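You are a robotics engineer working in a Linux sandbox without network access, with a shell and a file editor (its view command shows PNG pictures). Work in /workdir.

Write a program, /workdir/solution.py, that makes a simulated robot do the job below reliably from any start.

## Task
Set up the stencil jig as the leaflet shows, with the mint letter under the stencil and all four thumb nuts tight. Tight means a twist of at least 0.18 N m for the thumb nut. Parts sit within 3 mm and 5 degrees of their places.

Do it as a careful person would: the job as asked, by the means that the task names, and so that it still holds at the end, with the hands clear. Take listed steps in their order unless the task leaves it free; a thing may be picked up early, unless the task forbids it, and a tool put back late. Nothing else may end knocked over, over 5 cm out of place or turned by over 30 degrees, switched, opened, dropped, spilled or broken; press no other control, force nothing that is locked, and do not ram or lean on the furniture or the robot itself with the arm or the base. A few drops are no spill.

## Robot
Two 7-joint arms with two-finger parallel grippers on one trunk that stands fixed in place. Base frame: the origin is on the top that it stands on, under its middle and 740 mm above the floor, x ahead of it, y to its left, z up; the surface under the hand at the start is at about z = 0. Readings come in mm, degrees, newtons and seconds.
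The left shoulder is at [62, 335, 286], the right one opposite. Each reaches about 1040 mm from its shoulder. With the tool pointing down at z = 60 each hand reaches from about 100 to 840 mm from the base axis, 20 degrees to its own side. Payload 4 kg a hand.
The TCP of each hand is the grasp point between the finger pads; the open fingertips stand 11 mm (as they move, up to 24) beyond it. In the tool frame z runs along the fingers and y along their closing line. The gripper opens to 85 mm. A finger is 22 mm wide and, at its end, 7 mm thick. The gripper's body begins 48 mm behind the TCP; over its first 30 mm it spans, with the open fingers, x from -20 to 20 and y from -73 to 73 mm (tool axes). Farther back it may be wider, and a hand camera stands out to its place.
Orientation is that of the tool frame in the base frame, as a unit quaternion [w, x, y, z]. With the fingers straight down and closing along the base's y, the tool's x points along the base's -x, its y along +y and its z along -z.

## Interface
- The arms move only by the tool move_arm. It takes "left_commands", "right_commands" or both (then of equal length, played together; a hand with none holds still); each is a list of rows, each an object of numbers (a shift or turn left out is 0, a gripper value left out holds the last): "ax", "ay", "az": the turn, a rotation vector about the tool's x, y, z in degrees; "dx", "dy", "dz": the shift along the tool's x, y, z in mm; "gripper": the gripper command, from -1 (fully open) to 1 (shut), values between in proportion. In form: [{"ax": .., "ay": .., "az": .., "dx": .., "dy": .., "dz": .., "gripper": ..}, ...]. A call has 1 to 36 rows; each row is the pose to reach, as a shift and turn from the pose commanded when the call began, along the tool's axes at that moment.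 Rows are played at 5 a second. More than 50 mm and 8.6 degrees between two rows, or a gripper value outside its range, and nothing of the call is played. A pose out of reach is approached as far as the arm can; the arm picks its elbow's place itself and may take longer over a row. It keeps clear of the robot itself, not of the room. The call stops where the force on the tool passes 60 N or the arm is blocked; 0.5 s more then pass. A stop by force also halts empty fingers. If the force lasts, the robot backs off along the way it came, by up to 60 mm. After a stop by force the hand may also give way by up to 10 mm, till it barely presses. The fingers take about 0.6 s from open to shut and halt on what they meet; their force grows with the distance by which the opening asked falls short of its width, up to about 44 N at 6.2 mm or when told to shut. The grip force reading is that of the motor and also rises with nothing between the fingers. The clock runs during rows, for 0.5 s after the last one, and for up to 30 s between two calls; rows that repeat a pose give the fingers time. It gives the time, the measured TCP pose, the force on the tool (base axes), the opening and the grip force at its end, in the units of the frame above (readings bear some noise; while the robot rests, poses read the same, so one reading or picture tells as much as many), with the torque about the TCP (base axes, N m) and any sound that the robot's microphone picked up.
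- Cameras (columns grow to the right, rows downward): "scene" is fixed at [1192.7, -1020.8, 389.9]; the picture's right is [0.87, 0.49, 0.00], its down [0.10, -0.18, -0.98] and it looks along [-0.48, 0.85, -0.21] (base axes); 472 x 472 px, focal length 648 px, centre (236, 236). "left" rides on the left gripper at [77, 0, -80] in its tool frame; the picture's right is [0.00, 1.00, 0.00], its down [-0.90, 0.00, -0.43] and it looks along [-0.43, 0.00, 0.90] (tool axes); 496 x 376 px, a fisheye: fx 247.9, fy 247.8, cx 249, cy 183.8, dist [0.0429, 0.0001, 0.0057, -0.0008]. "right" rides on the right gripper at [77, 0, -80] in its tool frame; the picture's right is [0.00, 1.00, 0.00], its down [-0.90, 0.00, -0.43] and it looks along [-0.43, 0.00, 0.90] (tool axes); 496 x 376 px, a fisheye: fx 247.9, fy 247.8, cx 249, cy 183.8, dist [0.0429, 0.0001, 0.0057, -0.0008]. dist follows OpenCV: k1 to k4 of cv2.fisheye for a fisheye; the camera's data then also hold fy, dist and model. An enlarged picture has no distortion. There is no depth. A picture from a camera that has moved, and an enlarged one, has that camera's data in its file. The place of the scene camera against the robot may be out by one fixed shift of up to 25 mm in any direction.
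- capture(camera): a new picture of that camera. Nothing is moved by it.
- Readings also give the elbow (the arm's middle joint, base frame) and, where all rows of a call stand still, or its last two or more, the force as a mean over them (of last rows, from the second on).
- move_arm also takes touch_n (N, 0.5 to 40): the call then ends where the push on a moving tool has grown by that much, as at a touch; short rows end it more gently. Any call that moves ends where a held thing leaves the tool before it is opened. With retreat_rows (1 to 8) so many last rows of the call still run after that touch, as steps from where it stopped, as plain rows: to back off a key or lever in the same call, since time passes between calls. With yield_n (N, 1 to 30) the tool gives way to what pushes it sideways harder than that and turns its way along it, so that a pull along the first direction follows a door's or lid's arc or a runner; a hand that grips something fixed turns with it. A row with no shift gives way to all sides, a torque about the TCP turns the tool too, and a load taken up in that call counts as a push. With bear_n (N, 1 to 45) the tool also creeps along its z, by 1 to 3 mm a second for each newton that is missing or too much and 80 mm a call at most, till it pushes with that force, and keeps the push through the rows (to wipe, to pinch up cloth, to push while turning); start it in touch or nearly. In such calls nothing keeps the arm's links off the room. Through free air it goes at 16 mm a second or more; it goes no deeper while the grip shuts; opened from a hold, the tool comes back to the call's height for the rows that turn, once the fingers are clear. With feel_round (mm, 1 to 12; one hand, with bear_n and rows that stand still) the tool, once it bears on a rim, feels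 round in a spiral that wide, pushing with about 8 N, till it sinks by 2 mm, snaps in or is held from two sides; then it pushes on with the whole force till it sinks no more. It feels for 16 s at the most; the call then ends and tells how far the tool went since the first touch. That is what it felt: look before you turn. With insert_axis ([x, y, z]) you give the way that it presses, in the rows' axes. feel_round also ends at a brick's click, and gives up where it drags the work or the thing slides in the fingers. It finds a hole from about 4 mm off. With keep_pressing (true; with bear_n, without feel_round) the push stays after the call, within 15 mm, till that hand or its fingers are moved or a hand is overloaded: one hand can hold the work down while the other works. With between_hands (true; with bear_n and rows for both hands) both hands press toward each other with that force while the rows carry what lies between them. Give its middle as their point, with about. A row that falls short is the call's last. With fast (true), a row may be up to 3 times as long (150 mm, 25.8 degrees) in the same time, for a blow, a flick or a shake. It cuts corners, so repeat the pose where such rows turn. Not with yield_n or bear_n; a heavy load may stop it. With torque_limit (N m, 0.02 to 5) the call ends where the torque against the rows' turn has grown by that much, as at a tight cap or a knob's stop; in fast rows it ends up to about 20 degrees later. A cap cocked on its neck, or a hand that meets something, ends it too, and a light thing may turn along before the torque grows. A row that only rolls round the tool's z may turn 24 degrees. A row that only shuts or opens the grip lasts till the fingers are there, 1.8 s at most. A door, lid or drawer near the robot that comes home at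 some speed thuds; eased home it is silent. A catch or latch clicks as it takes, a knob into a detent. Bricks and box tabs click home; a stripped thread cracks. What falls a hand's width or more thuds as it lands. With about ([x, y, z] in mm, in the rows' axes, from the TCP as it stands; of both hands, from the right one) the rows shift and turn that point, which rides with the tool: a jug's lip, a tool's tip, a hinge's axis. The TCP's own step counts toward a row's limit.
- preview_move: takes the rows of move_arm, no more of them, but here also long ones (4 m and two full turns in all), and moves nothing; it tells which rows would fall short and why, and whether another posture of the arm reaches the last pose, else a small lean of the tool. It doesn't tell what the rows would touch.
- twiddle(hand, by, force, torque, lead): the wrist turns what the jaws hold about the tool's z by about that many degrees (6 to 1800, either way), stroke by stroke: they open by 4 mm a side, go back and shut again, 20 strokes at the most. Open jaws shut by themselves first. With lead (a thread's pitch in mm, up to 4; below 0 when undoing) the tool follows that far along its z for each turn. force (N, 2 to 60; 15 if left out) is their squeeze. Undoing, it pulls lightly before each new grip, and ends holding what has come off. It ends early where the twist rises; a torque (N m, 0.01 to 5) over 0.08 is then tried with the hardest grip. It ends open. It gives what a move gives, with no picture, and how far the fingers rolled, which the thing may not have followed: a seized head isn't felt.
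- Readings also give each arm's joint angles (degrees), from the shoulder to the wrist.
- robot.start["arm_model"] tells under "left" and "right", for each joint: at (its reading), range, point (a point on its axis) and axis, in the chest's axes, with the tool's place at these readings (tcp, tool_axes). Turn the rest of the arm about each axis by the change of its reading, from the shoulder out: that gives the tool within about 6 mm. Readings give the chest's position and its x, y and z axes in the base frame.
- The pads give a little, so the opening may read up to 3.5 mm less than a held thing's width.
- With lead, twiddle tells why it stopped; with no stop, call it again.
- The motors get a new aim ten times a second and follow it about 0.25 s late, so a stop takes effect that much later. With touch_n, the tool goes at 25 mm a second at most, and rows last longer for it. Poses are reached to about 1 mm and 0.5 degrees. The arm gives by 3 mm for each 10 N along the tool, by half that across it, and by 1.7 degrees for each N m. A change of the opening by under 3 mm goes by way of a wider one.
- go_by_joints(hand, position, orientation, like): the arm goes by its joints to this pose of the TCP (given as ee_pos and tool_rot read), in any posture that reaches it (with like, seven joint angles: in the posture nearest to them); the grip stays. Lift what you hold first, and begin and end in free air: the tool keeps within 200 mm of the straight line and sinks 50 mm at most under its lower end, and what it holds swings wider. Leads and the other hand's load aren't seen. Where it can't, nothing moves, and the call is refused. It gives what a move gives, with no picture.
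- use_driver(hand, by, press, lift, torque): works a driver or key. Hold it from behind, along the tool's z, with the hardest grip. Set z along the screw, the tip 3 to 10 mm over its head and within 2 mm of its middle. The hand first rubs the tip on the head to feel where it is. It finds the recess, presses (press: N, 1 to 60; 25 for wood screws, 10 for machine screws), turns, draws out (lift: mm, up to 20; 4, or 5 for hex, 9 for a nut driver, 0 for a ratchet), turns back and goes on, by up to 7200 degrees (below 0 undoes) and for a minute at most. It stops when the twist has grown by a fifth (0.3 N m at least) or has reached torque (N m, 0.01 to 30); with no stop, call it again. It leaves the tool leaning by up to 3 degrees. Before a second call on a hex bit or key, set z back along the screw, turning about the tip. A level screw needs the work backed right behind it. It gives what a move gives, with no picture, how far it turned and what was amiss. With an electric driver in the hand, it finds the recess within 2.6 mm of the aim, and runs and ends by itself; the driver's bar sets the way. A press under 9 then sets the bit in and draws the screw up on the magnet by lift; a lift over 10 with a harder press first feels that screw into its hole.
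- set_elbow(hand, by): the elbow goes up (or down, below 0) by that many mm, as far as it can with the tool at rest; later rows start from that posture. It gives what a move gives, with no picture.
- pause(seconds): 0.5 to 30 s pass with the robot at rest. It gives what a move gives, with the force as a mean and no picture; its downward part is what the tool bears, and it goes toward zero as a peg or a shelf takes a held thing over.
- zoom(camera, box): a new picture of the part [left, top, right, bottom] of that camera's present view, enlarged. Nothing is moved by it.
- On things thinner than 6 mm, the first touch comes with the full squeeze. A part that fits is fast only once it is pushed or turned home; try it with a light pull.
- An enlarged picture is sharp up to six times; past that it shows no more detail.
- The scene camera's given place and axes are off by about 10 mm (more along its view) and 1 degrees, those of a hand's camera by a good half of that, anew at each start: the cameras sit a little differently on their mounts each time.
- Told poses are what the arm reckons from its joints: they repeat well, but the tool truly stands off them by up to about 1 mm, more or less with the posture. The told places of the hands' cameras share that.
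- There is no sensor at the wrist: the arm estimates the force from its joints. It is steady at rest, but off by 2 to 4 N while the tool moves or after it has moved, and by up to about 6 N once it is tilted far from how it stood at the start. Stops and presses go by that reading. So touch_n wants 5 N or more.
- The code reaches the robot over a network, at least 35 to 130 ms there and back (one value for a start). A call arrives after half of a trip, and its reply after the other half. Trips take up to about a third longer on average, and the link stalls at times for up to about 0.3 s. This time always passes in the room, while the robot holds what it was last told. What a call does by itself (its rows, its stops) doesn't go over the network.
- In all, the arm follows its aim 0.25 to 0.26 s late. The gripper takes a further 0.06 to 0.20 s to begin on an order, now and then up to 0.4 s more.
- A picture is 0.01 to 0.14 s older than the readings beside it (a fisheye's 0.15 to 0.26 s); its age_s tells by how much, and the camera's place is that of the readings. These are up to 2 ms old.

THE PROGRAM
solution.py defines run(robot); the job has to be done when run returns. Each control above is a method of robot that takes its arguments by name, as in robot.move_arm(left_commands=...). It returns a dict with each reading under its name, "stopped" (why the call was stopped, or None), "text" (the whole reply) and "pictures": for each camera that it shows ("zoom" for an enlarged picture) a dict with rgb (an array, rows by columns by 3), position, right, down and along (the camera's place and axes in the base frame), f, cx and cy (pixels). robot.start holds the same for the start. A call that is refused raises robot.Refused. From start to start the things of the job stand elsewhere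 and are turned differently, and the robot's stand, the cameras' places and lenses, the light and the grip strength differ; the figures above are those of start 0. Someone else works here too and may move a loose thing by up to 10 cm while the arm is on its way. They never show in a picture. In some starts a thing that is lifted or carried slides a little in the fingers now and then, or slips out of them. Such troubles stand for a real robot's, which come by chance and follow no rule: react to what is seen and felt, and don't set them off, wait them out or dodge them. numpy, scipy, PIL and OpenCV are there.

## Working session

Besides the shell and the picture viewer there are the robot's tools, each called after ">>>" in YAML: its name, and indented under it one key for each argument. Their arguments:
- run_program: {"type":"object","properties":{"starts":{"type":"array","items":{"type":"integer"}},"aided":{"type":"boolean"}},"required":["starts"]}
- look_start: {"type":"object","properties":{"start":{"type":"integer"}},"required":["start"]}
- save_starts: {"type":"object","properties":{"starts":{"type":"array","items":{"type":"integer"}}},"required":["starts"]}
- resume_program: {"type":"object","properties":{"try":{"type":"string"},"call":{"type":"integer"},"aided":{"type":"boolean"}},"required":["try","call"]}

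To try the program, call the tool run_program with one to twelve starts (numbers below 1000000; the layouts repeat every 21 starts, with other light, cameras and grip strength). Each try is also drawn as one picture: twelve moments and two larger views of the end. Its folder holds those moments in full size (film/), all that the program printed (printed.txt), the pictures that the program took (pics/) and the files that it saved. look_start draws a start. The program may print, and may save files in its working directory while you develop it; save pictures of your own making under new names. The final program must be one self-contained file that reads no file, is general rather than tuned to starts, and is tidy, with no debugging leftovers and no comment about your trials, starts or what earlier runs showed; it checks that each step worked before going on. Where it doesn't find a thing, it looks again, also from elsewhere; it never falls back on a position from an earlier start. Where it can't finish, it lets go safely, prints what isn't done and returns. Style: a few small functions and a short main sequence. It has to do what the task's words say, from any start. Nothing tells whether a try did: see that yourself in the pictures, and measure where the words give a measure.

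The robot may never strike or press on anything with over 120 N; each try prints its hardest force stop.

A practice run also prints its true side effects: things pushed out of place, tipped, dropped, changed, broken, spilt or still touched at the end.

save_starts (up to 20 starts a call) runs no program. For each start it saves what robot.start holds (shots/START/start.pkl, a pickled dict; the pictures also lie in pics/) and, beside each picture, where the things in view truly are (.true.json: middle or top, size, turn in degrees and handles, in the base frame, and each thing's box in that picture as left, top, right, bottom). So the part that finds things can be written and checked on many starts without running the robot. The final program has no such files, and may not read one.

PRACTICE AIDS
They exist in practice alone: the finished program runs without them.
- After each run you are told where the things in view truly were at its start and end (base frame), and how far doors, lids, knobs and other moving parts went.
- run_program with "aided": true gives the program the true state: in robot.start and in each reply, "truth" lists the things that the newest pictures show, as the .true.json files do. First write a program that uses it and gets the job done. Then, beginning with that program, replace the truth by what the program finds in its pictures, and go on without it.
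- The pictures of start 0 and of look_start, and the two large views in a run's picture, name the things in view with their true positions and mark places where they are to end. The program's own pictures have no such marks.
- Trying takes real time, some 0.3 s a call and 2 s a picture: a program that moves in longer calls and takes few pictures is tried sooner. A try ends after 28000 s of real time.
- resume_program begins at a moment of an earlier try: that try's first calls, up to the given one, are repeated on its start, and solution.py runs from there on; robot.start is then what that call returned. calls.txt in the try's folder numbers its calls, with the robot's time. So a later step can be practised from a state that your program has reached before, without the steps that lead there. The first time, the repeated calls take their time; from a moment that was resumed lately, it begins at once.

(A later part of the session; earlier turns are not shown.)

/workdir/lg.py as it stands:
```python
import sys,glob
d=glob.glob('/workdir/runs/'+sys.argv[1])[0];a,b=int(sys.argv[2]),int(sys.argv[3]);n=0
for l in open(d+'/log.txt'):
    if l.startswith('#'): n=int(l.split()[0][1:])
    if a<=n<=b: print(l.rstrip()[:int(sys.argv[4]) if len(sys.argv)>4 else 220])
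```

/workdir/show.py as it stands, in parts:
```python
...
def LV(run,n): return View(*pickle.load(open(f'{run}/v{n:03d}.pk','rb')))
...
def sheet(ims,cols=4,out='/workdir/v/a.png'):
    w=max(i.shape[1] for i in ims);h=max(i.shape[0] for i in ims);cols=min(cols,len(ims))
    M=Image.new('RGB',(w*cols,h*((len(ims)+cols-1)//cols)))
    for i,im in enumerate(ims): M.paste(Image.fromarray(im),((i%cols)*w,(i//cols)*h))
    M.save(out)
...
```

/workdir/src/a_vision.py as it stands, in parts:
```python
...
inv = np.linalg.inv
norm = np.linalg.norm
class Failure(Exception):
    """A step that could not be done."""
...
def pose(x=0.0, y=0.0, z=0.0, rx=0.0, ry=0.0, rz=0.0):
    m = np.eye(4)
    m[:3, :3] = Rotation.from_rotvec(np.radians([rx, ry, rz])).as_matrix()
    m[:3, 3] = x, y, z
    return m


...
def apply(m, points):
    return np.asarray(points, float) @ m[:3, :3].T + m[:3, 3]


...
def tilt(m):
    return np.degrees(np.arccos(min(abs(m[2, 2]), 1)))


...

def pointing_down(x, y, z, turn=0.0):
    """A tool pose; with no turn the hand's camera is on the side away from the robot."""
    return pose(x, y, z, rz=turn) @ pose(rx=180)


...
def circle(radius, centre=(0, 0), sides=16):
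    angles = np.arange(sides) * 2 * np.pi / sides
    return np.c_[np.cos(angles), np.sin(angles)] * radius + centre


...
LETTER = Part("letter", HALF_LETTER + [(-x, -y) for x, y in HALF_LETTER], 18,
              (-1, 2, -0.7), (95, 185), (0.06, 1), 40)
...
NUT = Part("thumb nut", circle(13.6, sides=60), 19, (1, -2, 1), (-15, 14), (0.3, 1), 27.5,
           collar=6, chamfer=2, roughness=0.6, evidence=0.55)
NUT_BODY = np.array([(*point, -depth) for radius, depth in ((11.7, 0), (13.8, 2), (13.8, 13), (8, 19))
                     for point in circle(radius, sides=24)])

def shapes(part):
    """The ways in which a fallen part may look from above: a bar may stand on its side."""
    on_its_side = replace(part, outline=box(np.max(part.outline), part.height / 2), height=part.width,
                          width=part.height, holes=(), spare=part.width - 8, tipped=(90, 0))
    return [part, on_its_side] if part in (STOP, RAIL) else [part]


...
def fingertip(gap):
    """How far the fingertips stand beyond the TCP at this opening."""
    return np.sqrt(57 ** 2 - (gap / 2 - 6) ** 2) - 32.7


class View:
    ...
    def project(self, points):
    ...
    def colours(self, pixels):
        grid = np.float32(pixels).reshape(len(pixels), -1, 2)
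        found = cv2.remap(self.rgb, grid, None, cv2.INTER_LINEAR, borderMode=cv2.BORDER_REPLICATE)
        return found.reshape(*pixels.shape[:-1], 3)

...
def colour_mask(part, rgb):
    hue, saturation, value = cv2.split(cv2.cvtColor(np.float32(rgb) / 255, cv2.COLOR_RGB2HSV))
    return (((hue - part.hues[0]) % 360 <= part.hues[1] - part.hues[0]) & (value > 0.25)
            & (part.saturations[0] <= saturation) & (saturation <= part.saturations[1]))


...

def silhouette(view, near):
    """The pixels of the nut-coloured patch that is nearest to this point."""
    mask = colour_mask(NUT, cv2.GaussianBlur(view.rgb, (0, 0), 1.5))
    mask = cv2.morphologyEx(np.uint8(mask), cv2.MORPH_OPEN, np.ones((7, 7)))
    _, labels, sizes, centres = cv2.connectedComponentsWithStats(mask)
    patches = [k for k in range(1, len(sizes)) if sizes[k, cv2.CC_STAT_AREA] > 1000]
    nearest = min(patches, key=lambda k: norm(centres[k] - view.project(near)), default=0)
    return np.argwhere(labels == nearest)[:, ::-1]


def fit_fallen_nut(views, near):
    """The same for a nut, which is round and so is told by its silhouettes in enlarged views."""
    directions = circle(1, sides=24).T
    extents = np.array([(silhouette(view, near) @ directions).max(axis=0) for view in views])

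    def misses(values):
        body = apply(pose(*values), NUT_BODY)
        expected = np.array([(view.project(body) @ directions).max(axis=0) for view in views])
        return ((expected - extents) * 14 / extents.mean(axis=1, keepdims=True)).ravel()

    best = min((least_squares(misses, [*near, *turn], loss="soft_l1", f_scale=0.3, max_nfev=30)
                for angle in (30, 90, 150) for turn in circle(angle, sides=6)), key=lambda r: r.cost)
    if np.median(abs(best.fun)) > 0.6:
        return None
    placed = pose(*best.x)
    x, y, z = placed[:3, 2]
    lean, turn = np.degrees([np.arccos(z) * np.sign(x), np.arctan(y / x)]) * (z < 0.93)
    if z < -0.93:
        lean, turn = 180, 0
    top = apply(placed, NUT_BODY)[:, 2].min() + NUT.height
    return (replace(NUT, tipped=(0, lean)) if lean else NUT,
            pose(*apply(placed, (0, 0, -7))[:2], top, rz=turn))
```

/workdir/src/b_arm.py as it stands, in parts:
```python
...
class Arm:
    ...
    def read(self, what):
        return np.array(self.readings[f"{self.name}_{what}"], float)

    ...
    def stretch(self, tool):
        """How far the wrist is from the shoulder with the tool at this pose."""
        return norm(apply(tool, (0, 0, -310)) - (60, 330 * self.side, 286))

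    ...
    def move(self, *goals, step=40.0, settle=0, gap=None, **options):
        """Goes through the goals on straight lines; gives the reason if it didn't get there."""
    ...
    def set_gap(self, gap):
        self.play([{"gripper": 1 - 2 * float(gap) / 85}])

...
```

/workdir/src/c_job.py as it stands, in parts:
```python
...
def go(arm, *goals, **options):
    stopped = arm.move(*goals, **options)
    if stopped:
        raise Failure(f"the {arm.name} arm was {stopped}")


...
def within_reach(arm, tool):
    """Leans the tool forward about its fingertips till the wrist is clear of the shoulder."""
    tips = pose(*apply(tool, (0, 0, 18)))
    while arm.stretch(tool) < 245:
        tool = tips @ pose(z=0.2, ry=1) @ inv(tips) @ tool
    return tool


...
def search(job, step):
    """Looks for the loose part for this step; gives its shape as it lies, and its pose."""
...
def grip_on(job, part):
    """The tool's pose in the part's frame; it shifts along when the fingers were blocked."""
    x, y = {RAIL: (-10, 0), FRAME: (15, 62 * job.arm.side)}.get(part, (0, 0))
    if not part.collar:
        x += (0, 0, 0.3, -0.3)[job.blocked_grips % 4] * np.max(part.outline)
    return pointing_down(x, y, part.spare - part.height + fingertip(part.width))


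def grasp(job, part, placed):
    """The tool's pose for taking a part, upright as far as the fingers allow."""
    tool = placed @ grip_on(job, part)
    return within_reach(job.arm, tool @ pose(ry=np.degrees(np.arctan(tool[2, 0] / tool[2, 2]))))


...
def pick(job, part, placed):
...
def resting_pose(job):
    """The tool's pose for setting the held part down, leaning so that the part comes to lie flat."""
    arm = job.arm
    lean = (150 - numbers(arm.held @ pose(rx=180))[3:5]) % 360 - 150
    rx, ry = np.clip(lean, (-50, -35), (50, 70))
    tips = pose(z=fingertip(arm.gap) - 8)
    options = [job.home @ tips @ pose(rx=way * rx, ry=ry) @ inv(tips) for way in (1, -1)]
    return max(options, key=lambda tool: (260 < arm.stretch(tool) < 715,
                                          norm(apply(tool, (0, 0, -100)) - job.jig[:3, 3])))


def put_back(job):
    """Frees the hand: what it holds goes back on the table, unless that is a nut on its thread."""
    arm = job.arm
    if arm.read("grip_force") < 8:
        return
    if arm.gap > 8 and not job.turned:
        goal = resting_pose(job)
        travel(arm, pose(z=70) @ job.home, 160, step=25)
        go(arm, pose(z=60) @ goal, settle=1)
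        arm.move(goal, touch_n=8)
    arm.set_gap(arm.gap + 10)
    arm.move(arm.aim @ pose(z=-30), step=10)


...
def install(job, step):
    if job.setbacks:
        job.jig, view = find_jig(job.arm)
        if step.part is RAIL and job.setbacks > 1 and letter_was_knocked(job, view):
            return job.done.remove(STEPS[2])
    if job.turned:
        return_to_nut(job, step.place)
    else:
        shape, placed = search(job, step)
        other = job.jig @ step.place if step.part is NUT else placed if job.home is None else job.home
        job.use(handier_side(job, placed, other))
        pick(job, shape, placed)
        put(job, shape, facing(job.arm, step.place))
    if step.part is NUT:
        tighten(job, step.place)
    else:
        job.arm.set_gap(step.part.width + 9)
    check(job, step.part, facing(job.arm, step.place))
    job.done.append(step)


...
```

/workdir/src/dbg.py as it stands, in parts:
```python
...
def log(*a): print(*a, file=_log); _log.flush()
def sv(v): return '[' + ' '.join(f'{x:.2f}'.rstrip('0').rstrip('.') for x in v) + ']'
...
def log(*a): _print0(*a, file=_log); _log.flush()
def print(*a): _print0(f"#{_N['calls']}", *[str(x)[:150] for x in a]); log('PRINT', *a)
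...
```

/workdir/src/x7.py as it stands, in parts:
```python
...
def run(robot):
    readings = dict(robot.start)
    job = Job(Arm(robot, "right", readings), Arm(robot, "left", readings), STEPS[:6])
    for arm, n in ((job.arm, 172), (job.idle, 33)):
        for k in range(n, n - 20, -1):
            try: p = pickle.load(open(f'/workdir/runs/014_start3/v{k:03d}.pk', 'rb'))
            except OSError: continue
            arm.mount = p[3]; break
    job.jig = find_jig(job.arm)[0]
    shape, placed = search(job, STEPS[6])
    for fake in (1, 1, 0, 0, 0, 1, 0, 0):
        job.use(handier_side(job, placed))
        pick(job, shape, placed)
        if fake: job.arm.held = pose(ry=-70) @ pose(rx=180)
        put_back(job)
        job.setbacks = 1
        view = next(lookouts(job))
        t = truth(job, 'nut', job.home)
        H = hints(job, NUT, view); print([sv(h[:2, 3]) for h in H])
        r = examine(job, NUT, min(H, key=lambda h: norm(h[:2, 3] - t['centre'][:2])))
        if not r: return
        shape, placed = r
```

```bash
cd /workdir && export OMP_NUM_THREADS=1 OPENBLAS_NUM_THREADS=1; grep EXAMINE runs/017_start3/log.txt; python3 lg.py 017_start3 9 62 170 | grep -v "fit jig\|PRINT"
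```

```text
PRINT EXAMINE thumb nut [502 -262 35] -> ('[0 0]', '[497.76 -276.51 20.93 0 0 0]')
PRINT EXAMINE thumb nut [486 -287 35] -> ('[0 -94.68]', '[480.47 -301.42 20.87 0 0 38.17]')
PRINT EXAMINE thumb nut [498 -264 35] -> ('[0 180]', '[493.49 -277.39 25.17 0 0 0]')
PRINT EXAMINE thumb nut [504 -258 35] -> ('[0 0]', '[500.1 -272.01 21.78 0 0 0]')
PRINT EXAMINE thumb nut [486 -277 35] -> ('[0 0]', '[482.1 -291.02 22.37 0 0 0]')
PRINT EXAMINE thumb nut [500 -262 35] -> ('[0 0]', '[496.01 -275.13 21.78 0 0 0]')
PRINT EXAMINE thumb nut [488 -276 35] -> ('[0 0]', '[481.2 -291 20.5 0 0 0]')
PRINT EXAMINE thumb nut [488 -276 35] -> ('[0 180]', '[481.52 -291.36 25.28 0 0 0]')
#9 t246.9 r reach_round<pick [515.8 -276.6 27 -0.1 0 -0.2] F [-3.3 -1.1 0] T [0.07 -0.61 0.05] gap 40.3 0.0 {'touch_n': 10}
#10 t248.0 r set_gap<pick [515.9 -276.6 27.1 -0.1 0 -0.2] F [-3.2 -1.2 0.1] T [0.04 -0.6 0.01] gap 27.5 38.3
#11 t251.9 r travel<put_back [479.8 -290.5 96.2 0 -0.1 49.8] F [-1.7 -0.2 -1.4] T [0.03 -0.37 0] gap 27.5 38.6
#12 t254.7 r put_back<run [471.4 -302.1 76.3 64.7 -37.1 74.1] F [-3.2 -0.4 -3.3] T [0.38 -0.65 -0.35] gap 27.5 38.4
#13 t258.0 r put_back<run [471.2 -302.5 20.3 64 -36.7 73.7] F [-1.6 1.4 -0.5] T [0.15 -0.34 -0.48] gap 27.5 38.7 {'touch_n': 8} ['stopped in row 2 (right hand): TOUCH']
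#14 t258.9 r set_gap<put_back [470.5 -302.4 20.4 64.1 -36.8 74] F [-1.4 1.8 0.4] T [0.06 -0.4 -0.5] gap 37.1 0.0
#15 t260.0 r put_back<run [452.1 -323.6 30.5 64.5 -36.9 74.2] F [-2.4 0.1 -2.9] T [0.3 -0.51 -0.57] gap 37.1 0.1
#16 t265.1 r travel<lookouts [500.1 -62.4 290.9 0.2 -0.3 -0.1] F [-1.4 -0.4 -0.9] T [0 -0.28 -0.08] gap 37.1 0.1
#18 t268.0 r travel<examine [546.4 -261.2 164.8 0.2 -0 -0.1] F [-2.4 -1.1 -0.3] T [0.12 -0.53 -0.08] gap 50.4 0.1
#21 t269.7 r travel<examine [486.7 -261.5 165.7 0.2 -0.1 -0.1] F [-1.9 0.3 -0.5] T [-0.12 -0.4 -0.04] gap 50.4 0.0
#24 t271.6 r travel<reach_round [497.5 -276.1 126.9 -0 0.1 0] F [-3.3 0.7 0.5] T [-0.3 -0.56 0.07] gap 39.2 0.1
    fit thumb nut reach_round<pick [25] [497.15 -276.9 19 0 0 0] d [-0.61 -0.39 0 0 0 0] 0.82
#26 t275.4 r reach_round<pick [496.4 -276.7 51.9 -0 0.1 0] F [-2.9 -0.6 0.2] T [0.05 -0.58 0.12] gap 39.2 0.0 {'touch_n': 10}
    fit thumb nut reach_round<pick [27] [496.53 -276.82 19 0 0 0] d [-0.62 0.08 0 0 0 0] 0.8
#28 t277.2 r reach_round<pick [496.5 -276.5 26.9 -0 0.1 0] F [-2.8 0.3 -1.2] T [-0.19 -0.51 0.07] gap 39.2 0.0 {'touch_n': 10}
#29 t278.1 r set_gap<pick [496.4 -276.5 26.8 -0 0.1 0] F [-2.7 -0.1 -1] T [-0.13 -0.54 0.04] gap 27.5 38.6
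#30 t282.1 r travel<put_back [479.9 -290.5 96.2 0.2 0.1 49.8] F [-2.4 0.2 -0.4] T [-0.07 -0.44 -0.01] gap 27.5 39.2
#31 t284.8 r put_back<run [470.8 -301.9 75.5 64.6 -37.1 74.1] F [-0.5 -0.8 -1.8] T [0.12 -0.42 0.03] gap 27.5 38.8
#32 t288.1 r put_back<run [470.4 -301.9 19.8 63.7 -36.8 73.7] F [-1.7 -1.3 -0.8] T [0.17 -0.34 -0.12] gap 27.5 38.9 {'touch_n': 8} ['stopped in row 2 (right hand): TOUCH'
#33 t289.1 r set_gap<put_back [470.4 -301.9 20.3 64.1 -36.8 73.8] F [-1.9 -1 -0.2] T [0.12 -0.45 -0.19] gap 37.6 0.3
#34 t290.2 r put_back<run [451.8 -323.2 30.2 64.5 -37 74.1] F [-2.2 -0.4 -2.9] T [0.33 -0.39 -0.31] gap 37.6 0.2
#35 t295.1 r travel<lookouts [499.9 -61.5 290.4 0.1 -0.2 -0.2] F [-2.8 -1.7 -0.2] T [0.06 -0.6 0.12] gap 37.6 0.1
#37 t298.2 r travel<examine [530.6 -287.1 164.8 0.1 -0.1 -0.2] F [-1.7 -0.5 -1.4] T [0.01 -0.42 0.08] gap 50.4 0.2
#40 t299.9 r travel<examine [470.6 -287.2 164.7 0.1 -0.2 -0.2] F [-1.8 -0.7 -1.7] T [-0.03 -0.24 -0.19] gap 50.4 0.0
#43 t302.7 r travel<reach_round [480.6 -301.6 126.4 -0 0.1 38.2] F [-3 0.1 -0.5] T [-0.01 -0.51 -0.01] gap 39.7 0.1
#44 t306.4 r reach_round<pick [480.5 -300.8 52 -0 0.1 38.2] F [-1.7 -0.2 0.4] T [-0.1 -0.25 -0.09] gap 39.7 0.1 {'touch_n': 10}
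#45 t308.2 r reach_round<pick [480.2 -301.3 26.4 -0 0.1 38.2] F [-2.7 -0.1 -0.3] T [0.06 -0.6 0.06] gap 39.7 0.0 {'touch_n': 10}
#46 t309.3 r set_gap<pick [480.1 -301.3 26.3 -0 0.1 38.2] F [-2.4 -0.1 -0.3] T [-0.05 -0.6 0.05] gap 27.5 39.1
#47 t312.3 r travel<put_back [480 -290.8 96.2 0 -0.1 49.9] F [-2.4 -1.2 -1.7] T [-0.02 -0.57 -0.03] gap 27.5 38.7
#48 t314.0 r put_back<run [485.7 -284.1 82.7 -28 21.7 55.3] F [-1.6 -2.3 -0.4] T [0.11 -0.3 0.05] gap 27.5 39.3
#49 t317.0 r put_back<run [486.1 -284 26 -28.2 21.7 55.4] F [-1.6 -1.5 4.8] T [0.04 -0.06 -0.17] gap 27.5 38.8 {'touch_n': 8}
#50 t318.5 r set_gap<put_back [486.1 -284 26 -28.1 21.6 55.3] F [-0.3 -1.8 -0.9] T [0.18 -0.13 -0.13] gap 37.1 0.0
#51 t319.7 r put_back<run [496.7 -270 48 -28 21.5 55.4] F [-3 -1.9 -1.9] T [-0.03 -0.39 -0.07] gap 37.1 0.1
#52 t322.9 r travel<lookouts [499.4 -60.7 290.3 -0.1 -0 0.1] F [-0.6 -1.2 -1.3] T [0.08 -0.22 -0.12] gap 37.1 0.2
#54 t326.0 r travel<examine [542.7 -264.3 164.7 -0.1 -0 0.1] F [-2.2 -0.3 -1.3] T [-0.12 -0.44 -0.05] gap 50.4 0.0
#57 t327.6 r travel<examine [482.5 -263.1 164.9 -0.1 -0 0.1] F [-1.1 -1.2 -2.2] T [0.23 -0.32 -0.1] gap 50.4 0.0
#60 t329.6 r travel<reach_round [493.2 -277 132.4 -0.1 0.1 0.1] F [-2.3 -0.7 -1.2] T [-0.01 -0.49 -0.07] gap 39.2 0.1
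#61 t333.3 r reach_round<pick [493.1 -277.2 57.9 -0.1 -0 0.1] F [-0.4 -0.3 -1] T [-0.09 -0.16 0.03] gap 39.2 0.0 {'touch_n': 10}
#62 t335.1 r reach_round<pick [493.7 -277.1 33.2 -0.1 -0 0.1] F [-2.5 0.8 -1] T [-0.22 -0.52 0.01] gap 39.2 0.2 {'touch_n': 10}
```

```bash
cd /workdir && export OMP_NUM_THREADS=1 OPENBLAS_NUM_THREADS=1; cat > n1.py <<'E'
from show import *
ims=[]
for n,near in ((20,(502,-262,35)),(23,(502,-262,35)),(39,(486,-287,35)),(42,(486,-287,35))):
    v=LV('runs/017_start3',n);S=silhouette(v,np.array(near,float));c=S.mean(0).astype(int)
    im=v.rgb.astype(np.uint8).copy();cv2.polylines(im,[cv2.convexHull(S.astype(np.int32))],True,(0,255,0));print(im.shape,v.picture['f'])
    ims.append(cv2.resize(im[max(c[1]-100,0):c[1]+100,max(0,c[0]-100):c[0]+100],None,fx=2,fy=2))
sheet(ims)
E
python3 n1.py
```

```text
(496, 496, 3) 973.3
(496, 496, 3) 956.4
(496, 496, 3) 973.3
(496, 496, 3) 956.4
```

View /workdir/v/a.png

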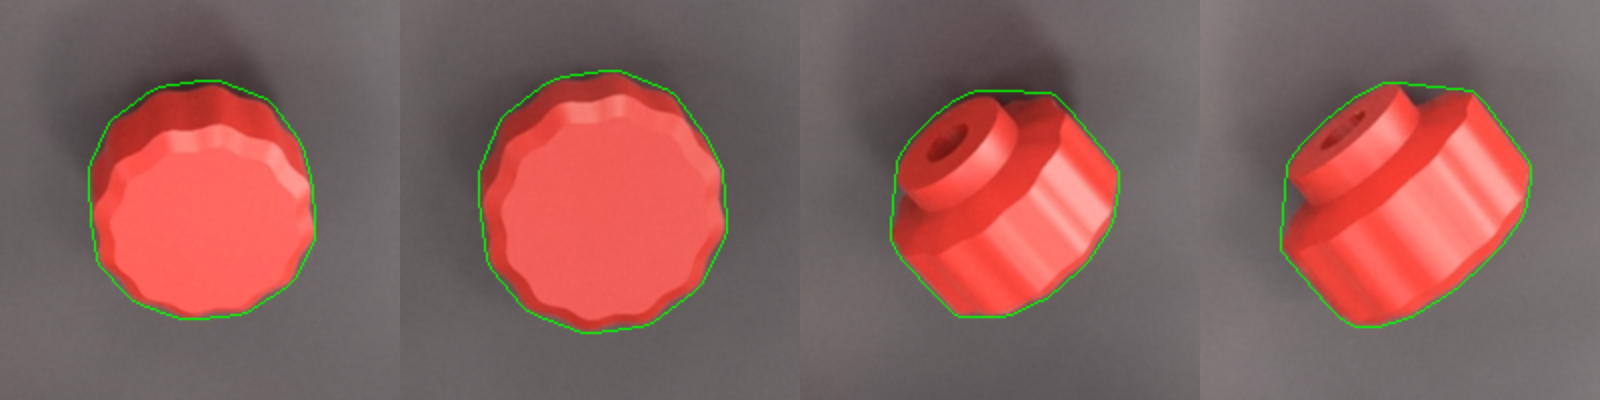

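```bash
cd /workdir && export OMP_NUM_THREADS=1 OPENBLAS_NUM_THREADS=1; python3 - <<'E'
s=open('src/a_vision.py').read()
a=s.index("def silhouette(view, near):")
s=s[:a]+'''def silhouette(view, near):
    """The pixels of the nut-coloured patch that is nearest to this point."""
    mask = np.uint8(colour_mask(NUT, cv2.GaussianBlur(view.rgb, (0, 0), 1.5)))
    mask = cv2.dilate(cv2.erode(mask, np.ones((7, 7))), np.ones((5, 5)))
    _, labels, sizes, centres = cv2.connectedComponentsWithStats(mask)
    patches = [k for k in range(1, len(sizes)) if sizes[k, cv2.CC_STAT_AREA] > 1000]
    nearest = min(patches, key=lambda k: norm(centres[k] - view.project(near)), default=0)
    return np.argwhere(labels == nearest)[:, ::-1]


def fit_silhouettes(views, near):
    """The pose of the nut's body that matches its silhouettes in enlarged views, or None."""
    directions = circle(1, sides=24).T
    extents = np.array([(silhouette(view, near) @ directions).max(axis=0) for view in views])

    def misses(values):
        body = apply(pose(*values), NUT_BODY)
        expected = np.array([(view.project(body) @ directions).max(axis=0) for view in views])
        return ((expected - extents) * NUT.width / 2 / extents.mean(axis=1)[:, None]).ravel()

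    best = min((least_squares(misses, [*near, *turn], loss="soft_l1", f_scale=0.3, max_nfev=30)
                for angle in (20, 80) for turn in circle(angle, sides=6)), key=lambda r: r.cost)
    return pose(*best.x) if np.median(abs(best.fun)) < 0.6 else None


def fit_fallen_nut(views, near):
    """Like fit_fallen; the shape stands upright where the nut is, and tells how that is tipped."""
    body = fit_silhouettes(views, near)
    if body is None:
        return None
    x, y, z = body[:3, 2]
    lean, turn = np.degrees([np.arccos(z) * np.sign(x), np.arctan(y / x)])
    if tilt(body) < 25:
        face = np.pad(np.vstack([circle(radius) for radius in range(1, 8)]), ((0, 0), (0, 1)))
        shades = views[-1].colours(views[-1].project(face + body[:3, 3] + (0, 0, 8))).sum(axis=1)
        bore_up = np.percentile(shades, 4) < 0.8 * np.median(shades)
        lean, turn = 180 * bore_up, 0
    top = body[2, 3] + apply(pose(ry=lean), NUT_BODY)[:, 2].min() + NUT.height
    return replace(NUT, tipped=(0, lean)) if lean else NUT, pose(*body[:2, 3], top, rz=turn)
'''
a=s.index("NUT_BODY = ");b=s.index("def shapes")
s=s[:a]+'''NUT_BODY = np.array([(*point, z) for radius, z in ((11.7, 6.5), (13.8, 4.5), (13.8, -5), (8, -12.5))
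                     for point in circle(radius, sides=24)])


'''+s[b:]
open('src/a_vision.py','w').write(s)
s=open('src/c_job.py').read()
s=s.replace('''    """The tool's pose for taking a part, upright as far as the fingers allow."""
    tool = placed @ grip_on(job, part)
    return within_reach(job.arm, tool @ pose(ry=np.degrees(np.arctan(tool[2, 0] / tool[2, 2]))))
''','''    """The tool's pose for taking a part: upright, or leaning the way that a nut is tipped."""
    tool = placed @ grip_on(job, part)
    lean = np.degrees(np.arctan(tool[2, 0] / tool[2, 2])) - np.clip(part.tipped[1], -20, 20)
    return within_reach(job.arm, tool @ pose(ry=lean))
''')
open('src/c_job.py','w').write(s)
s=open('src/x7.py').read()
s=s.replace("(1, 1, 0, 0, 0, 1, 0, 0)","(1, 1, 0, 0, 1, 1, 0, 0, 0)").replace("        pick(job, shape, placed)\n        if fake: job.arm.held = pose(ry=-70) @ pose(rx=180)\n","        pick(job, replace(NUT, tipped=(0, 180)) if fake else shape, placed)\n")
open('src/x7.py','w').write(s)
E
cat > n2.py <<'E'
from show import *
import re,time
L=open('runs/017_start3/log.txt').read().split('\n');E=[];ns=[]
for l in L:
    if 'travel<examine' in l: ns.append(int(l.split()[0][1:])+2)
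    if 'EXAMINE' in l: E.append((ns[-2:],np.array(re.search(r'\[(.*?)\]',l).group(1).split(),float)))
for low,cr in ((-6.5,8),(-5,8),(-4.5,8),(-4.5,7.5)):
    a_vision.NUT_BODY=np.array([(*p,z) for r,z in ((11.7,6.5),(13.8,4.5),(13.8,low),(cr,-12.5)) for p in circle(r,sides=24)]);print(low,cr)
    for ns,near in E[:3]:
        t=time.time();V=[LV('runs/017_start3',n) for n in ns];b=fit_silhouettes(V,near);D=circle(1,sides=24).T
        r=np.concatenate([(v.project(apply(b,a_vision.NUT_BODY))@D).max(0)-(silhouette(v,near)@D).max(0) for v in V])
        print('  ',b[:3,3],round(np.degrees(np.arccos(b[2,2]))),r.mean().round(2),r.std().round(2),round(time.time()-t,1),fit_fallen_nut(V,near)[0].tipped)
E
python3 n2.py; cat src/a_vision.py src/b_arm.py src/c_job.py src/dbg.py src/x7.py > solution.py
```

```text
-6.5 8
   [ 497.14 -276.67   12.96] 1 -0.67 0.92 0.3 (0, 0)
   [ 479.58 -301.9    14.77] 92 -0.09 0.6 0.3 (0, np.float64(-91.5239239796985))
   [ 492.85 -277.53   13.23] 1 -0.33 0.82 0.3 (0, 0)
-5 8
   [ 497.63 -276.56   13.55] 1 -1.11 1.34 0.3 (0, 0)
   [ 479.96 -301.78   15.54] 91 -0.44 1.04 0.3 (0, np.float64(-91.45791225682626))
   [ 493.26 -277.44   13.66] 2 -0.8 1.12 0.3 (0, 0)
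-4.5 8
   [ 497.78 -276.52   13.72] 2 -1.25 1.5 0.2 (0, 0)
   [ 480.02 -301.76   15.66] 92 -0.54 1.26 0.2 (0, np.float64(-91.50928637736567))
   [ 493.38 -277.42   13.8 ] 3 -0.94 1.26 0.2 (0, 0)
-4.5 7.5
   [ 497.78 -276.52   13.72] 2 -1.25 1.5 0.2 (0, 0)
   [ 480.24 -301.64   15.86] 93 -0.68 1.28 0.2 (0, np.float64(-92.8217196844644))
   [ 493.38 -277.42   13.8 ] 3 -0.94 1.26 0.2 (0, 0)
```

```bash
cd /workdir && sed -i 's/(13.8, -5), (8, -12.5))/(13.8, -6.5), (8, -12.5))/' src/a_vision.py && cat src/a_vision.py src/b_arm.py src/c_job.py src/dbg.py src/x7.py > solution.py
```

```text
(no output)
```

>>> resume_program:
  try: "014_start3"
  call: 175
  aided: true

```text
start 3: the program ran to its end; ended at 503 s after 170 calls; force stops 0; side effects: none; picture: runs/018_start3/film.png
truly, at the start (base frame, mm): stencil jig middle [460.0, -30.0, 33.0], turned 90.0 degrees; side rail middle [391.0, 133.0, 9.0], turned 86.0 degrees; end stop middle [550.0, 333.0, 8.0], turned 68.0 degrees; side rail middle [471.0, 213.0, 9.0], turned 81.0 degrees; end stop middle [405.0, 342.0, 8.0], turned 78.0 degrees; small serif letter middle [349.0, -428.0, 9.0], turned 126.0 degrees; stencil frame middle [444.0, -254.0, 7.0], turned 89.0 degrees; thumb nut middle [572.0, -260.0, 10.0], turned 83.0 degrees; thumb nut middle [638.0, -182.0, 10.0], turned 102.0 degrees; thumb nut middle [625.0, 21.0, 10.0], turned 99.0 degrees; thumb nut middle [617.0, 124.0, 10.0], turned 83.0 degrees; leaflet middle [174.0, 58.0, 133.0], turned 92.0 degrees
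truly, at the end (base frame, mm): stencil jig middle [460.0, -30.0, 33.0], turned 90.0 degrees; side rail middle [461.0, -92.0, 35.0], turned 90.0 degrees; side rail middle [461.0, 31.0, 35.0], turned 90.0 degrees; small serif letter middle [461.0, -30.0, 35.0], turned 90.0 degrees; stencil frame middle [460.0, -30.0, 51.0], turned 90.0 degrees; thumb nut middle [480.0, -291.0, 10.0], turned 157.0 degrees; thumb nut middle [638.0, -182.0, 10.0], turned 102.0 degrees; thumb nut middle [625.0, 21.0, 10.0], turned 99.0 degrees; thumb nut middle [617.0, 124.0, 10.0], turned 83.0 degrees
#15 TRUE [468.0, -312.0, 10.0] 169.0 180
#15 ['[624 14.93]', '[614 110.93]', '[634 -177.07]', '[476 -295.07]', '[152 230.93]']
#32 TRUE [504.0, -264.0, 10.0] -157.0 180
#32 ['[622 16.29]', '[614 112.29]', '[510 -249.71]', '[634 -175.71]']
#49 TRUE [503.0, -269.0, 10.0] -137.0 180
#49 ['[624 17.01]', '[616 113.01]', '[634 -174.99]', '[508 -252.99]']
#66 TRUE [484.0, -285.0, 14.0] -40.0 90
#66 ['[624 16.62]', '[614 114.62]', '[634 -173.38]', '[490 -271.38]']
#83 TRUE [477.0, -292.0, 10.0] 6.0 0
#83 ['[622 16.23]', '[614 112.23]', '[634 -175.77]', '[484 -279.77]']
#100 TRUE [483.0, -291.0, 14.0] 143.0 90
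#100 ['[622 15.35]', '[614 111.35]', '[634 -174.65]', '[488 -278.65]']
#117 TRUE [487.0, -282.0, 10.0] 57.0 0
#117 ['[624 15.57]', '[614 111.57]', '[634 -176.43]', '[494 -268.43]']
#136 TRUE [479.0, -291.0, 10.0] 107.0 0
#136 ['[622 15.87]', '[614 111.87]', '[634 -176.13]', '[486 -278.13]']
#155 TRUE [480.0, -291.0, 10.0] 157.0 0
#155 ['[624 15.43]', '[614 111.43]', '[634 -174.57]', '[486 -278.57]']
```

```bash
cd /workdir && grep EXAMINE runs/018_start3/log.txt | cut -c14-; grep " put_back<run.*touch_n\|heard" runs/018_start3/log.txt | cut -c1-170
```

```text
 thumb nut [476 -295 35] -> ('[0 180]', '[469.08 -312.65 22.88 0 0 0]')
 thumb nut [510 -250 35] -> ('[0 180]', '[504.55 -265.52 21.94 0 0 0]')
 thumb nut [508 -253 35] -> ('[0 180]', '[504.7 -270.44 23.23 0 0 0]')
 thumb nut [490 -271 35] -> ('[0 88.61]', '[486.72 -283.6 19.55 0 0 49.17]')
 thumb nut [484 -280 35] -> ('[0 0]', '[477.92 -293.24 19.71 0 0 0]')
 thumb nut [488 -279 35] -> ('[0 -91.65]', '[482.43 -294.37 20.01 0 0 49.24]')
 thumb nut [494 -268 35] -> ('[0 0]', '[488.19 -283.56 20.77 0 0 0]')
 thumb nut [486 -278 35] -> ('[0 0]', '[480.81 -292.47 20.55 0 0 0]')
 thumb nut [486 -279 35] -> ('[0 0]', '[481.01 -292.48 20.32 0 0 0]')
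#11 t257.9 r put_back<run [470.7 -301.3 19.9 63.8 -36.6 73.6] F [-2.1 1.7 1] T [-0.03 -0.29 -0.44] gap 27.5 38.0 {'touch_n': 8} ['stopped in row 2 (right hand): TOUCH']
#28 t288.7 r put_back<run [470.5 -302 20.2 63.9 -36.8 73.5] F [-2.5 -1 -2] T [0.24 -0.59 -0.16] gap 27.2 38.5 {'touch_n': 8} ['stopped in row 2 (right hand): TOUCH']
#45 t319.1 r put_back<run [470.1 -301.5 20.4 63.8 -37.2 73.3] F [-3.7 -2.4 -0.3] T [0.17 -0.43 -0.13] gap 27.5 38.9 {'touch_n': 8} ['stopped in row 2 (right hand): TOUCH'
#62 t349.3 r put_back<run [470.4 -300.9 19.8 63.7 -36.9 73.3] F [-1.3 -1.1 0.2] T [0.13 -0.23 -0.09] gap 27.2 39.0 {'touch_n': 8} ['stopped in row 2 (right hand): TOUCH']
#79 t379.7 r put_back<run [471.2 -300.8 20 63.8 -36.9 73.4] F [-0.8 -0.7 -1.2] T [0.15 -0.22 -0.12] gap 26.9 39.1 {'touch_n': 8} ['stopped in row 2 (right hand): TOUCH']
#96 t410.0 r put_back<run [471.1 -302.2 19.6 63.4 -36.8 73.3] F [-0.5 -0.5 -1.3] T [0.29 -0.44 -0.13] gap 27.5 38.9 {'touch_n': 8} ['stopped in row 2 (right hand): TOUCH'
#113 t439.7 r put_back<run [486 -283.7 26.1 -27.9 21.6 55.3] F [-3.2 -0.6 1] T [-0.01 -0.48 0.12] gap 27.5 39.1 {'touch_n': 8} ['stopped in row 2 (right hand): TOUCH']
#132 t466.6 r put_back<run [479.9 -291 26.7 0.1 0 49.8] F [-2 -0.3 2.9] T [-0.04 -0.36 0.02] gap 28.0 38.8 {'touch_n': 8} 
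#151 t492.7 r put_back<run [479.9 -291.1 26.6 0 -0.4 49.9] F [-1.4 -0.3 -0.7] T [-0.04 -0.36 0.12] gap 27.2 39.1 {'touch_n': 8} 
```

```bash
cd /workdir && python3 - <<'E'
s=open('src/a_vision.py').read()
s=s.replace("    return replace(NUT, tipped=(0, lean)) if lean else NUT, pose(*body[:2, 3], top, rz=turn)\n","    shape = replace(NUT, spare=6, tipped=(0, lean)) if lean else NUT\n    return shape, pose(*body[:2, 3], top, rz=turn)\n")
s=s.replace('''def pointing_down(''','''def leaning(tool, rx=0.0, ry=0.0):
    """A tool pose, turned about the fingertips."""
    return tool @ pose(z=20, rx=rx, ry=ry) @ pose(z=-20)


def pointing_down(''')
open('src/a_vision.py','w').write(s)
s=open('src/c_job.py').read()
s=s.replace("within_reach(job.arm, tool @ pose(ry=lean))","within_reach(job.arm, leaning(tool, ry=lean))")
s=s.replace('''    tips = pose(z=fingertip(arm.gap) - 8)
    options = [job.home @ tips @ pose(rx=way * rx, ry=ry) @ inv(tips) for way in (1, -1)]
''','''    options = leaning(job.home, rx, ry), leaning(job.home, -rx, ry)
''')
s=s.replace("arm.move(goal, touch_n=8)","arm.move(goal, step=2, touch_n=8)")
s=s.replace('''    """Leans the tool forward about its fingertips till the wrist is clear of the shoulder."""
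    tips = pose(*apply(tool, (0, 0, 18)))
    while arm.stretch(tool) < 245:
        tool = tips @ pose(z=0.2, ry=1) @ inv(tips) @ tool
''','''    """Leans the tool forward till the wrist is clear of the shoulder."""
    while arm.stretch(tool) < 245:
        tool = pose(z=0.2) @ leaning(tool, *tool[1, :2])
''')
open('src/c_job.py','w').write(s)
s=open('src/x7.py').read()
s=s.replace("(1, 1, 0, 0, 1, 1, 0, 0, 0)","(1, 1, 0, 0, 1, 1, 0, 0)").replace("; print([sv(h[:2, 3]) for h in H])","")
open('src/x7.py','w').write(s)
E
cat src/a_vision.py src/b_arm.py src/c_job.py src/dbg.py src/x7.py > solution.py
```

```text
(no output)
```

>>> resume_program:
  try: "014_start3"
  call: 175
  aided: true

```text
start 3: the program ran to its end; ended at 509 s after 148 calls; force stops 0; side effects: none; picture: runs/019_start3/film.png
truly, at the start (base frame, mm): stencil jig middle [460.0, -30.0, 33.0], turned 90.0 degrees; side rail middle [391.0, 133.0, 9.0], turned 86.0 degrees; end stop middle [550.0, 333.0, 8.0], turned 68.0 degrees; side rail middle [471.0, 213.0, 9.0], turned 81.0 degrees; end stop middle [405.0, 342.0, 8.0], turned 78.0 degrees; small serif letter middle [349.0, -428.0, 9.0], turned 126.0 degrees; stencil frame middle [444.0, -254.0, 7.0], turned 89.0 degrees; thumb nut middle [572.0, -260.0, 10.0], turned 83.0 degrees; thumb nut middle [638.0, -182.0, 10.0], turned 102.0 degrees; thumb nut middle [625.0, 21.0, 10.0], turned 99.0 degrees; thumb nut middle [617.0, 124.0, 10.0], turned 83.0 degrees; leaflet middle [174.0, 58.0, 133.0], turned 92.0 degrees
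truly, at the end (base frame, mm): stencil jig middle [460.0, -30.0, 33.0], turned 90.0 degrees; side rail middle [461.0, -92.0, 35.0], turned 90.0 degrees; side rail middle [461.0, 31.0, 35.0], turned 90.0 degrees; small serif letter middle [461.0, -30.0, 35.0], turned 90.0 degrees; stencil frame middle [460.0, -30.0, 51.0], turned 90.0 degrees; thumb nut middle [477.0, -293.0, 10.0], turned 32.0 degrees; thumb nut middle [638.0, -182.0, 10.0], turned 102.0 degrees; thumb nut middle [625.0, 21.0, 10.0], turned 99.0 degrees; thumb nut middle [617.0, 124.0, 10.0], turned 83.0 degrees
#15 TRUE [477.0, -291.0, 14.0] 140.0 90
#32 TRUE [476.0, -300.0, 10.0] 143.0 180
#49 TRUE [468.0, -280.0, 14.0] -40.0 90
#66 TRUE [477.0, -295.0, 10.0] 13.0 0
#83 TRUE [479.0, -292.0, 14.0] 140.0 90
#100 TRUE [475.0, -297.0, 10.0] -145.0 180
#117 TRUE [483.0, -292.0, 14.0] -40.0 90
#134 TRUE [477.0, -293.0, 10.0] 32.0 0
```

```bash
cd /workdir && cat > src/x8.py <<'E'
# development only: stands each bar on its side once, to exercise the recovery
STEPS = STEPS[:5]
_put0, _dropped = put, set()
def put(job, part, place):
    arm = job.arm
    if len(job.done) in _dropped or part is LETTER or job.home[0, 3] < 350: return _put0(job, part, place)
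    _dropped.add(len(job.done))
    arm.set_gap(part.width + 8); go(arm, pose(z=part.height - 9) @ arm.aim, settle=1); arm.set_gap(0)
    o = leaning(job.home, 72), leaning(job.home, -72)
    goal = max(o, key=lambda t: (260 < arm.stretch(t) < 715, norm(apply(t, (0, 0, -100)) - job.jig[:3, 3])))
    if not 260 < arm.stretch(goal) < 715 or apply(goal, (0, 0, -310))[0] < 330:
        arm.set_gap(part.width + 8); raise Failure('skipped')
    go(arm, pose(z=70) @ arm.aim, pose(z=70) @ goal)
    arm.move(pose(z=14) @ goal, step=2, touch_n=6); go(arm, pose(z=5) @ arm.aim)
    arm.set_gap(part.width + 6); arm.move(arm.aim @ pose(z=-20), step=10); go(arm, pose(z=80) @ arm.aim, pose(z=110) @ job.home)
    T = arm.robot.capture(camera='left')['truth']
    log('PRINT TIP', [(t['centre'], t['tilt']) for t in T if part.name in t['name'] and t['centre'][2] < 30])
    raise Failure('tipped')
E
cat src/a_vision.py src/b_arm.py src/c_job.py src/dbg.py src/x8.py > solution.py
```

```text
(no output)
```

>>> run_program:
  starts: [13,18,16,7]
  aided: true

```text
start 13: the program ran to its end; ended at 774 s after 313 calls; force stops 0; side effects: none; picture: runs/020_start13/film.png
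truly, at the start (base frame, mm): stencil jig middle [460.0, -30.0, 33.0], turned 90.0 degrees; side rail middle [484.0, 128.0, 9.0], turned 89.0 degrees; end stop middle [574.0, 313.0, 8.0], turned 113.0 degrees; side rail middle [464.0, 221.0, 9.0], turned 90.0 degrees; end stop middle [261.0, 270.0, 8.0], turned 69.0 degrees; small serif letter middle [542.0, -414.0, 9.0], turned 80.0 degrees; stencil frame middle [450.0, -258.0, 7.0], turned 90.0 degrees; thumb nut middle [648.0, -213.0, 10.0], turned 53.0 degrees; thumb nut middle [647.0, -52.0, 10.0], turned 117.0 degrees; thumb nut middle [649.0, 0.0, 10.0], turned 76.0 degrees; thumb nut middle [660.0, 198.0, 10.0], turned 87.0 degrees; leaflet middle [188.0, -12.0, 133.0], turned 83.0 degrees
truly, at the end (base frame, mm): stencil jig middle [460.0, -30.0, 33.0], turned 90.0 degrees; side rail middle [484.0, 115.0, 9.0], turned 85.0 degrees; end stop middle [388.0, -30.0, 34.0], turned 90.0 degrees; side rail middle [464.0, 221.0, 9.0], turned 90.0 degrees; end stop middle [532.0, -30.0, 34.0], turned 90.0 degrees; small serif letter middle [460.0, -30.0, 35.0], turned 90.0 degrees; stencil frame middle [450.0, -258.0, 7.0], turned 90.0 degrees; thumb nut middle [648.0, -213.0, 10.0], turned 53.0 degrees; thumb nut middle [647.0, -52.0, 10.0], turned 117.0 degrees; thumb nut middle [649.0, 0.0, 10.0], turned 76.0 degrees; thumb nut middle [660.0, 198.0, 10.0], turned 87.0 degrees
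#41 Setback: skipped.
#56 Setback: the left arm was stopped in row 12 (left hand): the held thing left the tool; the commanded pose is now the measured one.
#95 Setback: skipped.
#161 Setback: tipped.
#182 Setback: the fingers don't get round the side rail.
#199 Setback: the fingers don't get round the side rail.
#216 Setback: the fingers don't get round the side rail.
#233 Setback: the fingers don't get round the side rail.
#256 Setback: the fingers don't get round the side rail.
#277 Setback: the fingers don't get round the side rail.
#294 Setback: the fingers don't get round the side rail.
#311 Setback: the fingers don't get round the side rail.
#312 Not done: side rail, side rail

start 18: the program ran to its end; ended at 538 s after 264 calls; force stops 0; side effects: none; picture: runs/020_start18/film.png
truly, at the start (base frame, mm): stencil jig middle [460.0, 70.0, 33.0], turned 90.0 degrees; side rail middle [463.0, 249.0, 9.0], turned 96.0 degrees; end stop middle [526.0, 404.0, 8.0], turned 53.0 degrees; side rail middle [448.0, 326.0, 9.0], turned 87.0 degrees; end stop middle [272.0, 289.0, 8.0], turned 72.0 degrees; small serif letter middle [351.0, -319.0, 9.0], turned 81.0 degrees; stencil frame middle [466.0, -145.0, 7.0], turned 92.0 degrees; thumb nut middle [605.0, -138.0, 10.0], turned 118.0 degrees; thumb nut middle [649.0, 63.0, 10.0], turned 119.0 degrees; thumb nut middle [657.0, 128.0, 10.0], turned 82.0 degrees; thumb nut middle [644.0, 267.0, 10.0], turned 118.0 degrees; leaflet middle [202.0, -6.0, 133.0], turned 93.0 degrees
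truly, at the end (base frame, mm): stencil jig middle [460.0, 70.0, 33.0], turned 90.0 degrees; side rail middle [461.0, 9.0, 35.0], turned 90.0 degrees; end stop middle [388.0, 70.0, 34.0], turned 90.0 degrees; side rail middle [460.0, 131.0, 35.0], turned 90.0 degrees; end stop middle [533.0, 71.0, 34.0], turned 90.0 degrees; small serif letter middle [460.0, 70.0, 35.0], turned 90.0 degrees; stencil frame middle [466.0, -145.0, 7.0], turned 92.0 degrees; thumb nut middle [605.0, -138.0, 10.0], turned 118.0 degrees; thumb nut middle [649.0, 63.0, 10.0], turned 119.0 degrees; thumb nut middle [657.0, 128.0, 10.0], turned 82.0 degrees; thumb nut middle [644.0, 267.0, 10.0], turned 118.0 degrees
#41 Setback: skipped.
#78 Setback: skipped.
#144 Setback: tipped.
#190 Setback: tipped.
#207 Setback: the fingers don't get round the side rail.
#221 Setback: the side rail is no longer where it was.

start 16: the program ran to its end; ended at 810 s after 371 calls; force stops 0; side effects: none; picture: runs/020_start16/film.png
truly, at the start (base frame, mm): stencil jig middle [460.0, -130.0, 33.0], turned 90.0 degrees; side rail middle [440.0, 42.0, 9.0], turned 90.0 degrees; end stop middle [528.0, 212.0, 8.0], turned 61.0 degrees; side rail middle [464.0, 113.0, 9.0], turned 92.0 degrees; end stop middle [341.0, 207.0, 8.0], turned 75.0 degrees; small serif letter middle [428.0, -502.0, 9.0], turned 70.0 degrees; stencil frame middle [476.0, -345.0, 7.0], turned 92.0 degrees; thumb nut middle [624.0, -315.0, 10.0], turned 128.0 degrees; thumb nut middle [619.0, -212.0, 10.0], turned 77.0 degrees; thumb nut middle [655.0, -37.0, 10.0], turned 73.0 degrees; thumb nut middle [649.0, 72.0, 10.0], turned 112.0 degrees; leaflet middle [191.0, -13.0, 133.0], turned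 88.0 degrees
truly, at the end (base frame, mm): stencil jig middle [460.0, -130.0, 33.0], turned 90.0 degrees; side rail middle [436.0, 14.0, 9.0], turned -89.0 degrees; end stop middle [533.0, -130.0, 34.0], turned 90.0 degrees; side rail middle [464.0, 113.0, 9.0], turned 92.0 degrees; end stop middle [388.0, -130.0, 34.0], turned 90.0 degrees; small serif letter middle [460.0, -130.0, 35.0], turned 90.0 degrees; stencil frame middle [476.0, -345.0, 7.0], turned 92.0 degrees; thumb nut middle [624.0, -315.0, 10.0], turned 128.0 degrees; thumb nut middle [619.0, -212.0, 10.0], turned 77.0 degrees; thumb nut middle [655.0, -37.0, 10.0], turned 73.0 degrees; thumb nut middle [649.0, 72.0, 10.0], turned 112.0 degrees
#41 Setback: skipped.
#144 Setback: tipped.
#161 Setback: the fingers don't get round the side rail.
#188 Setback: no loose letter can be found.
#231 Setback: the fingers don't get round the side rail.
#252 Setback: the fingers don't get round the side rail.
#273 Setback: the fingers don't get round the side rail.
#285 Setback: the side rail is no longer where it was.
#302 Setback: the fingers don't get round the side rail.
#316 Setback: the side rail is no longer where it was.
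#333 Setback: the fingers don't get round the side rail.
#354 Setback: the fingers don't get round the side rail.
#369 Setback: the fingers don't get round the side rail.
#370 Not done: side rail, side rail

start 7: the program ran to its end; ended at 164 s after 92 calls; force stops 0; side effects: none; picture: runs/020_start7/film.png
truly, at the start (base frame, mm): stencil jig middle [460.0, -30.0, 33.0], turned 90.0 degrees; side rail middle [431.0, 135.0, 9.0], turned 91.0 degrees; end stop middle [444.0, 360.0, 8.0], turned 100.0 degrees; side rail middle [466.0, 212.0, 9.0], turned 76.0 degrees; end stop middle [286.0, 306.0, 8.0], turned 79.0 degrees; small serif letter middle [432.0, -420.0, 9.0], turned 99.0 degrees; stencil frame middle [454.0, -252.0, 7.0], turned 88.0 degrees; thumb nut middle [601.0, -265.0, 10.0], turned 84.0 degrees; thumb nut middle [608.0, -67.0, 10.0], turned 103.0 degrees; thumb nut middle [642.0, 5.0, 10.0], turned 118.0 degrees; thumb nut middle [583.0, 127.0, 10.0], turned 67.0 degrees; leaflet middle [208.0, 20.0, 133.0], turned 89.0 degrees
truly, at the end (base frame, mm): stencil jig middle [460.0, -30.0, 33.0], turned 90.0 degrees; side rail middle [431.0, 135.0, 9.0], turned 91.0 degrees; end stop middle [407.0, 428.0, 8.0], turned 95.0 degrees; side rail middle [466.0, 212.0, 9.0], turned 76.0 degrees; end stop middle [532.0, -30.0, 34.0], turned 90.0 degrees; small serif letter middle [432.0, -420.0, 9.0], turned 99.0 degrees; stencil frame middle [454.0, -252.0, 7.0], turned 88.0 degrees; thumb nut middle [601.0, -265.0, 10.0], turned 84.0 degrees; thumb nut middle [608.0, -67.0, 10.0], turned 103.0 degrees; thumb nut middle [642.0, 5.0, 10.0], turned 118.0 degrees; thumb nut middle [583.0, 127.0, 10.0], turned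 67.0 degrees
#35 Setback: the end stop is no longer where it was.
#74 Setback: the left arm was at the end of its reach.
#75 Setback: the left arm was at the end of its reach.
#76 Setback: the left arm was at the end of its reach.
#77 Setback: the left arm was at the end of its reach.
#78 Setback: the left arm was at the end of its reach.
#79 Setback: the left arm was at the end of its reach.
#80 Setback: the left arm was at the end of its reach.
#81 Setback: the left arm was at the end of its reach.
#82 Setback: the left arm was at the end of its reach.
#83 Setback: the left arm was at the end of its reach.
#84 Setback: the left arm was at the end of its reach.
#85 Setback: the left arm was at the end of its reach.
#86 Setback: the left arm was at the end of its reach.
#92 Not done: end stop, letter, side rail, side rail
```

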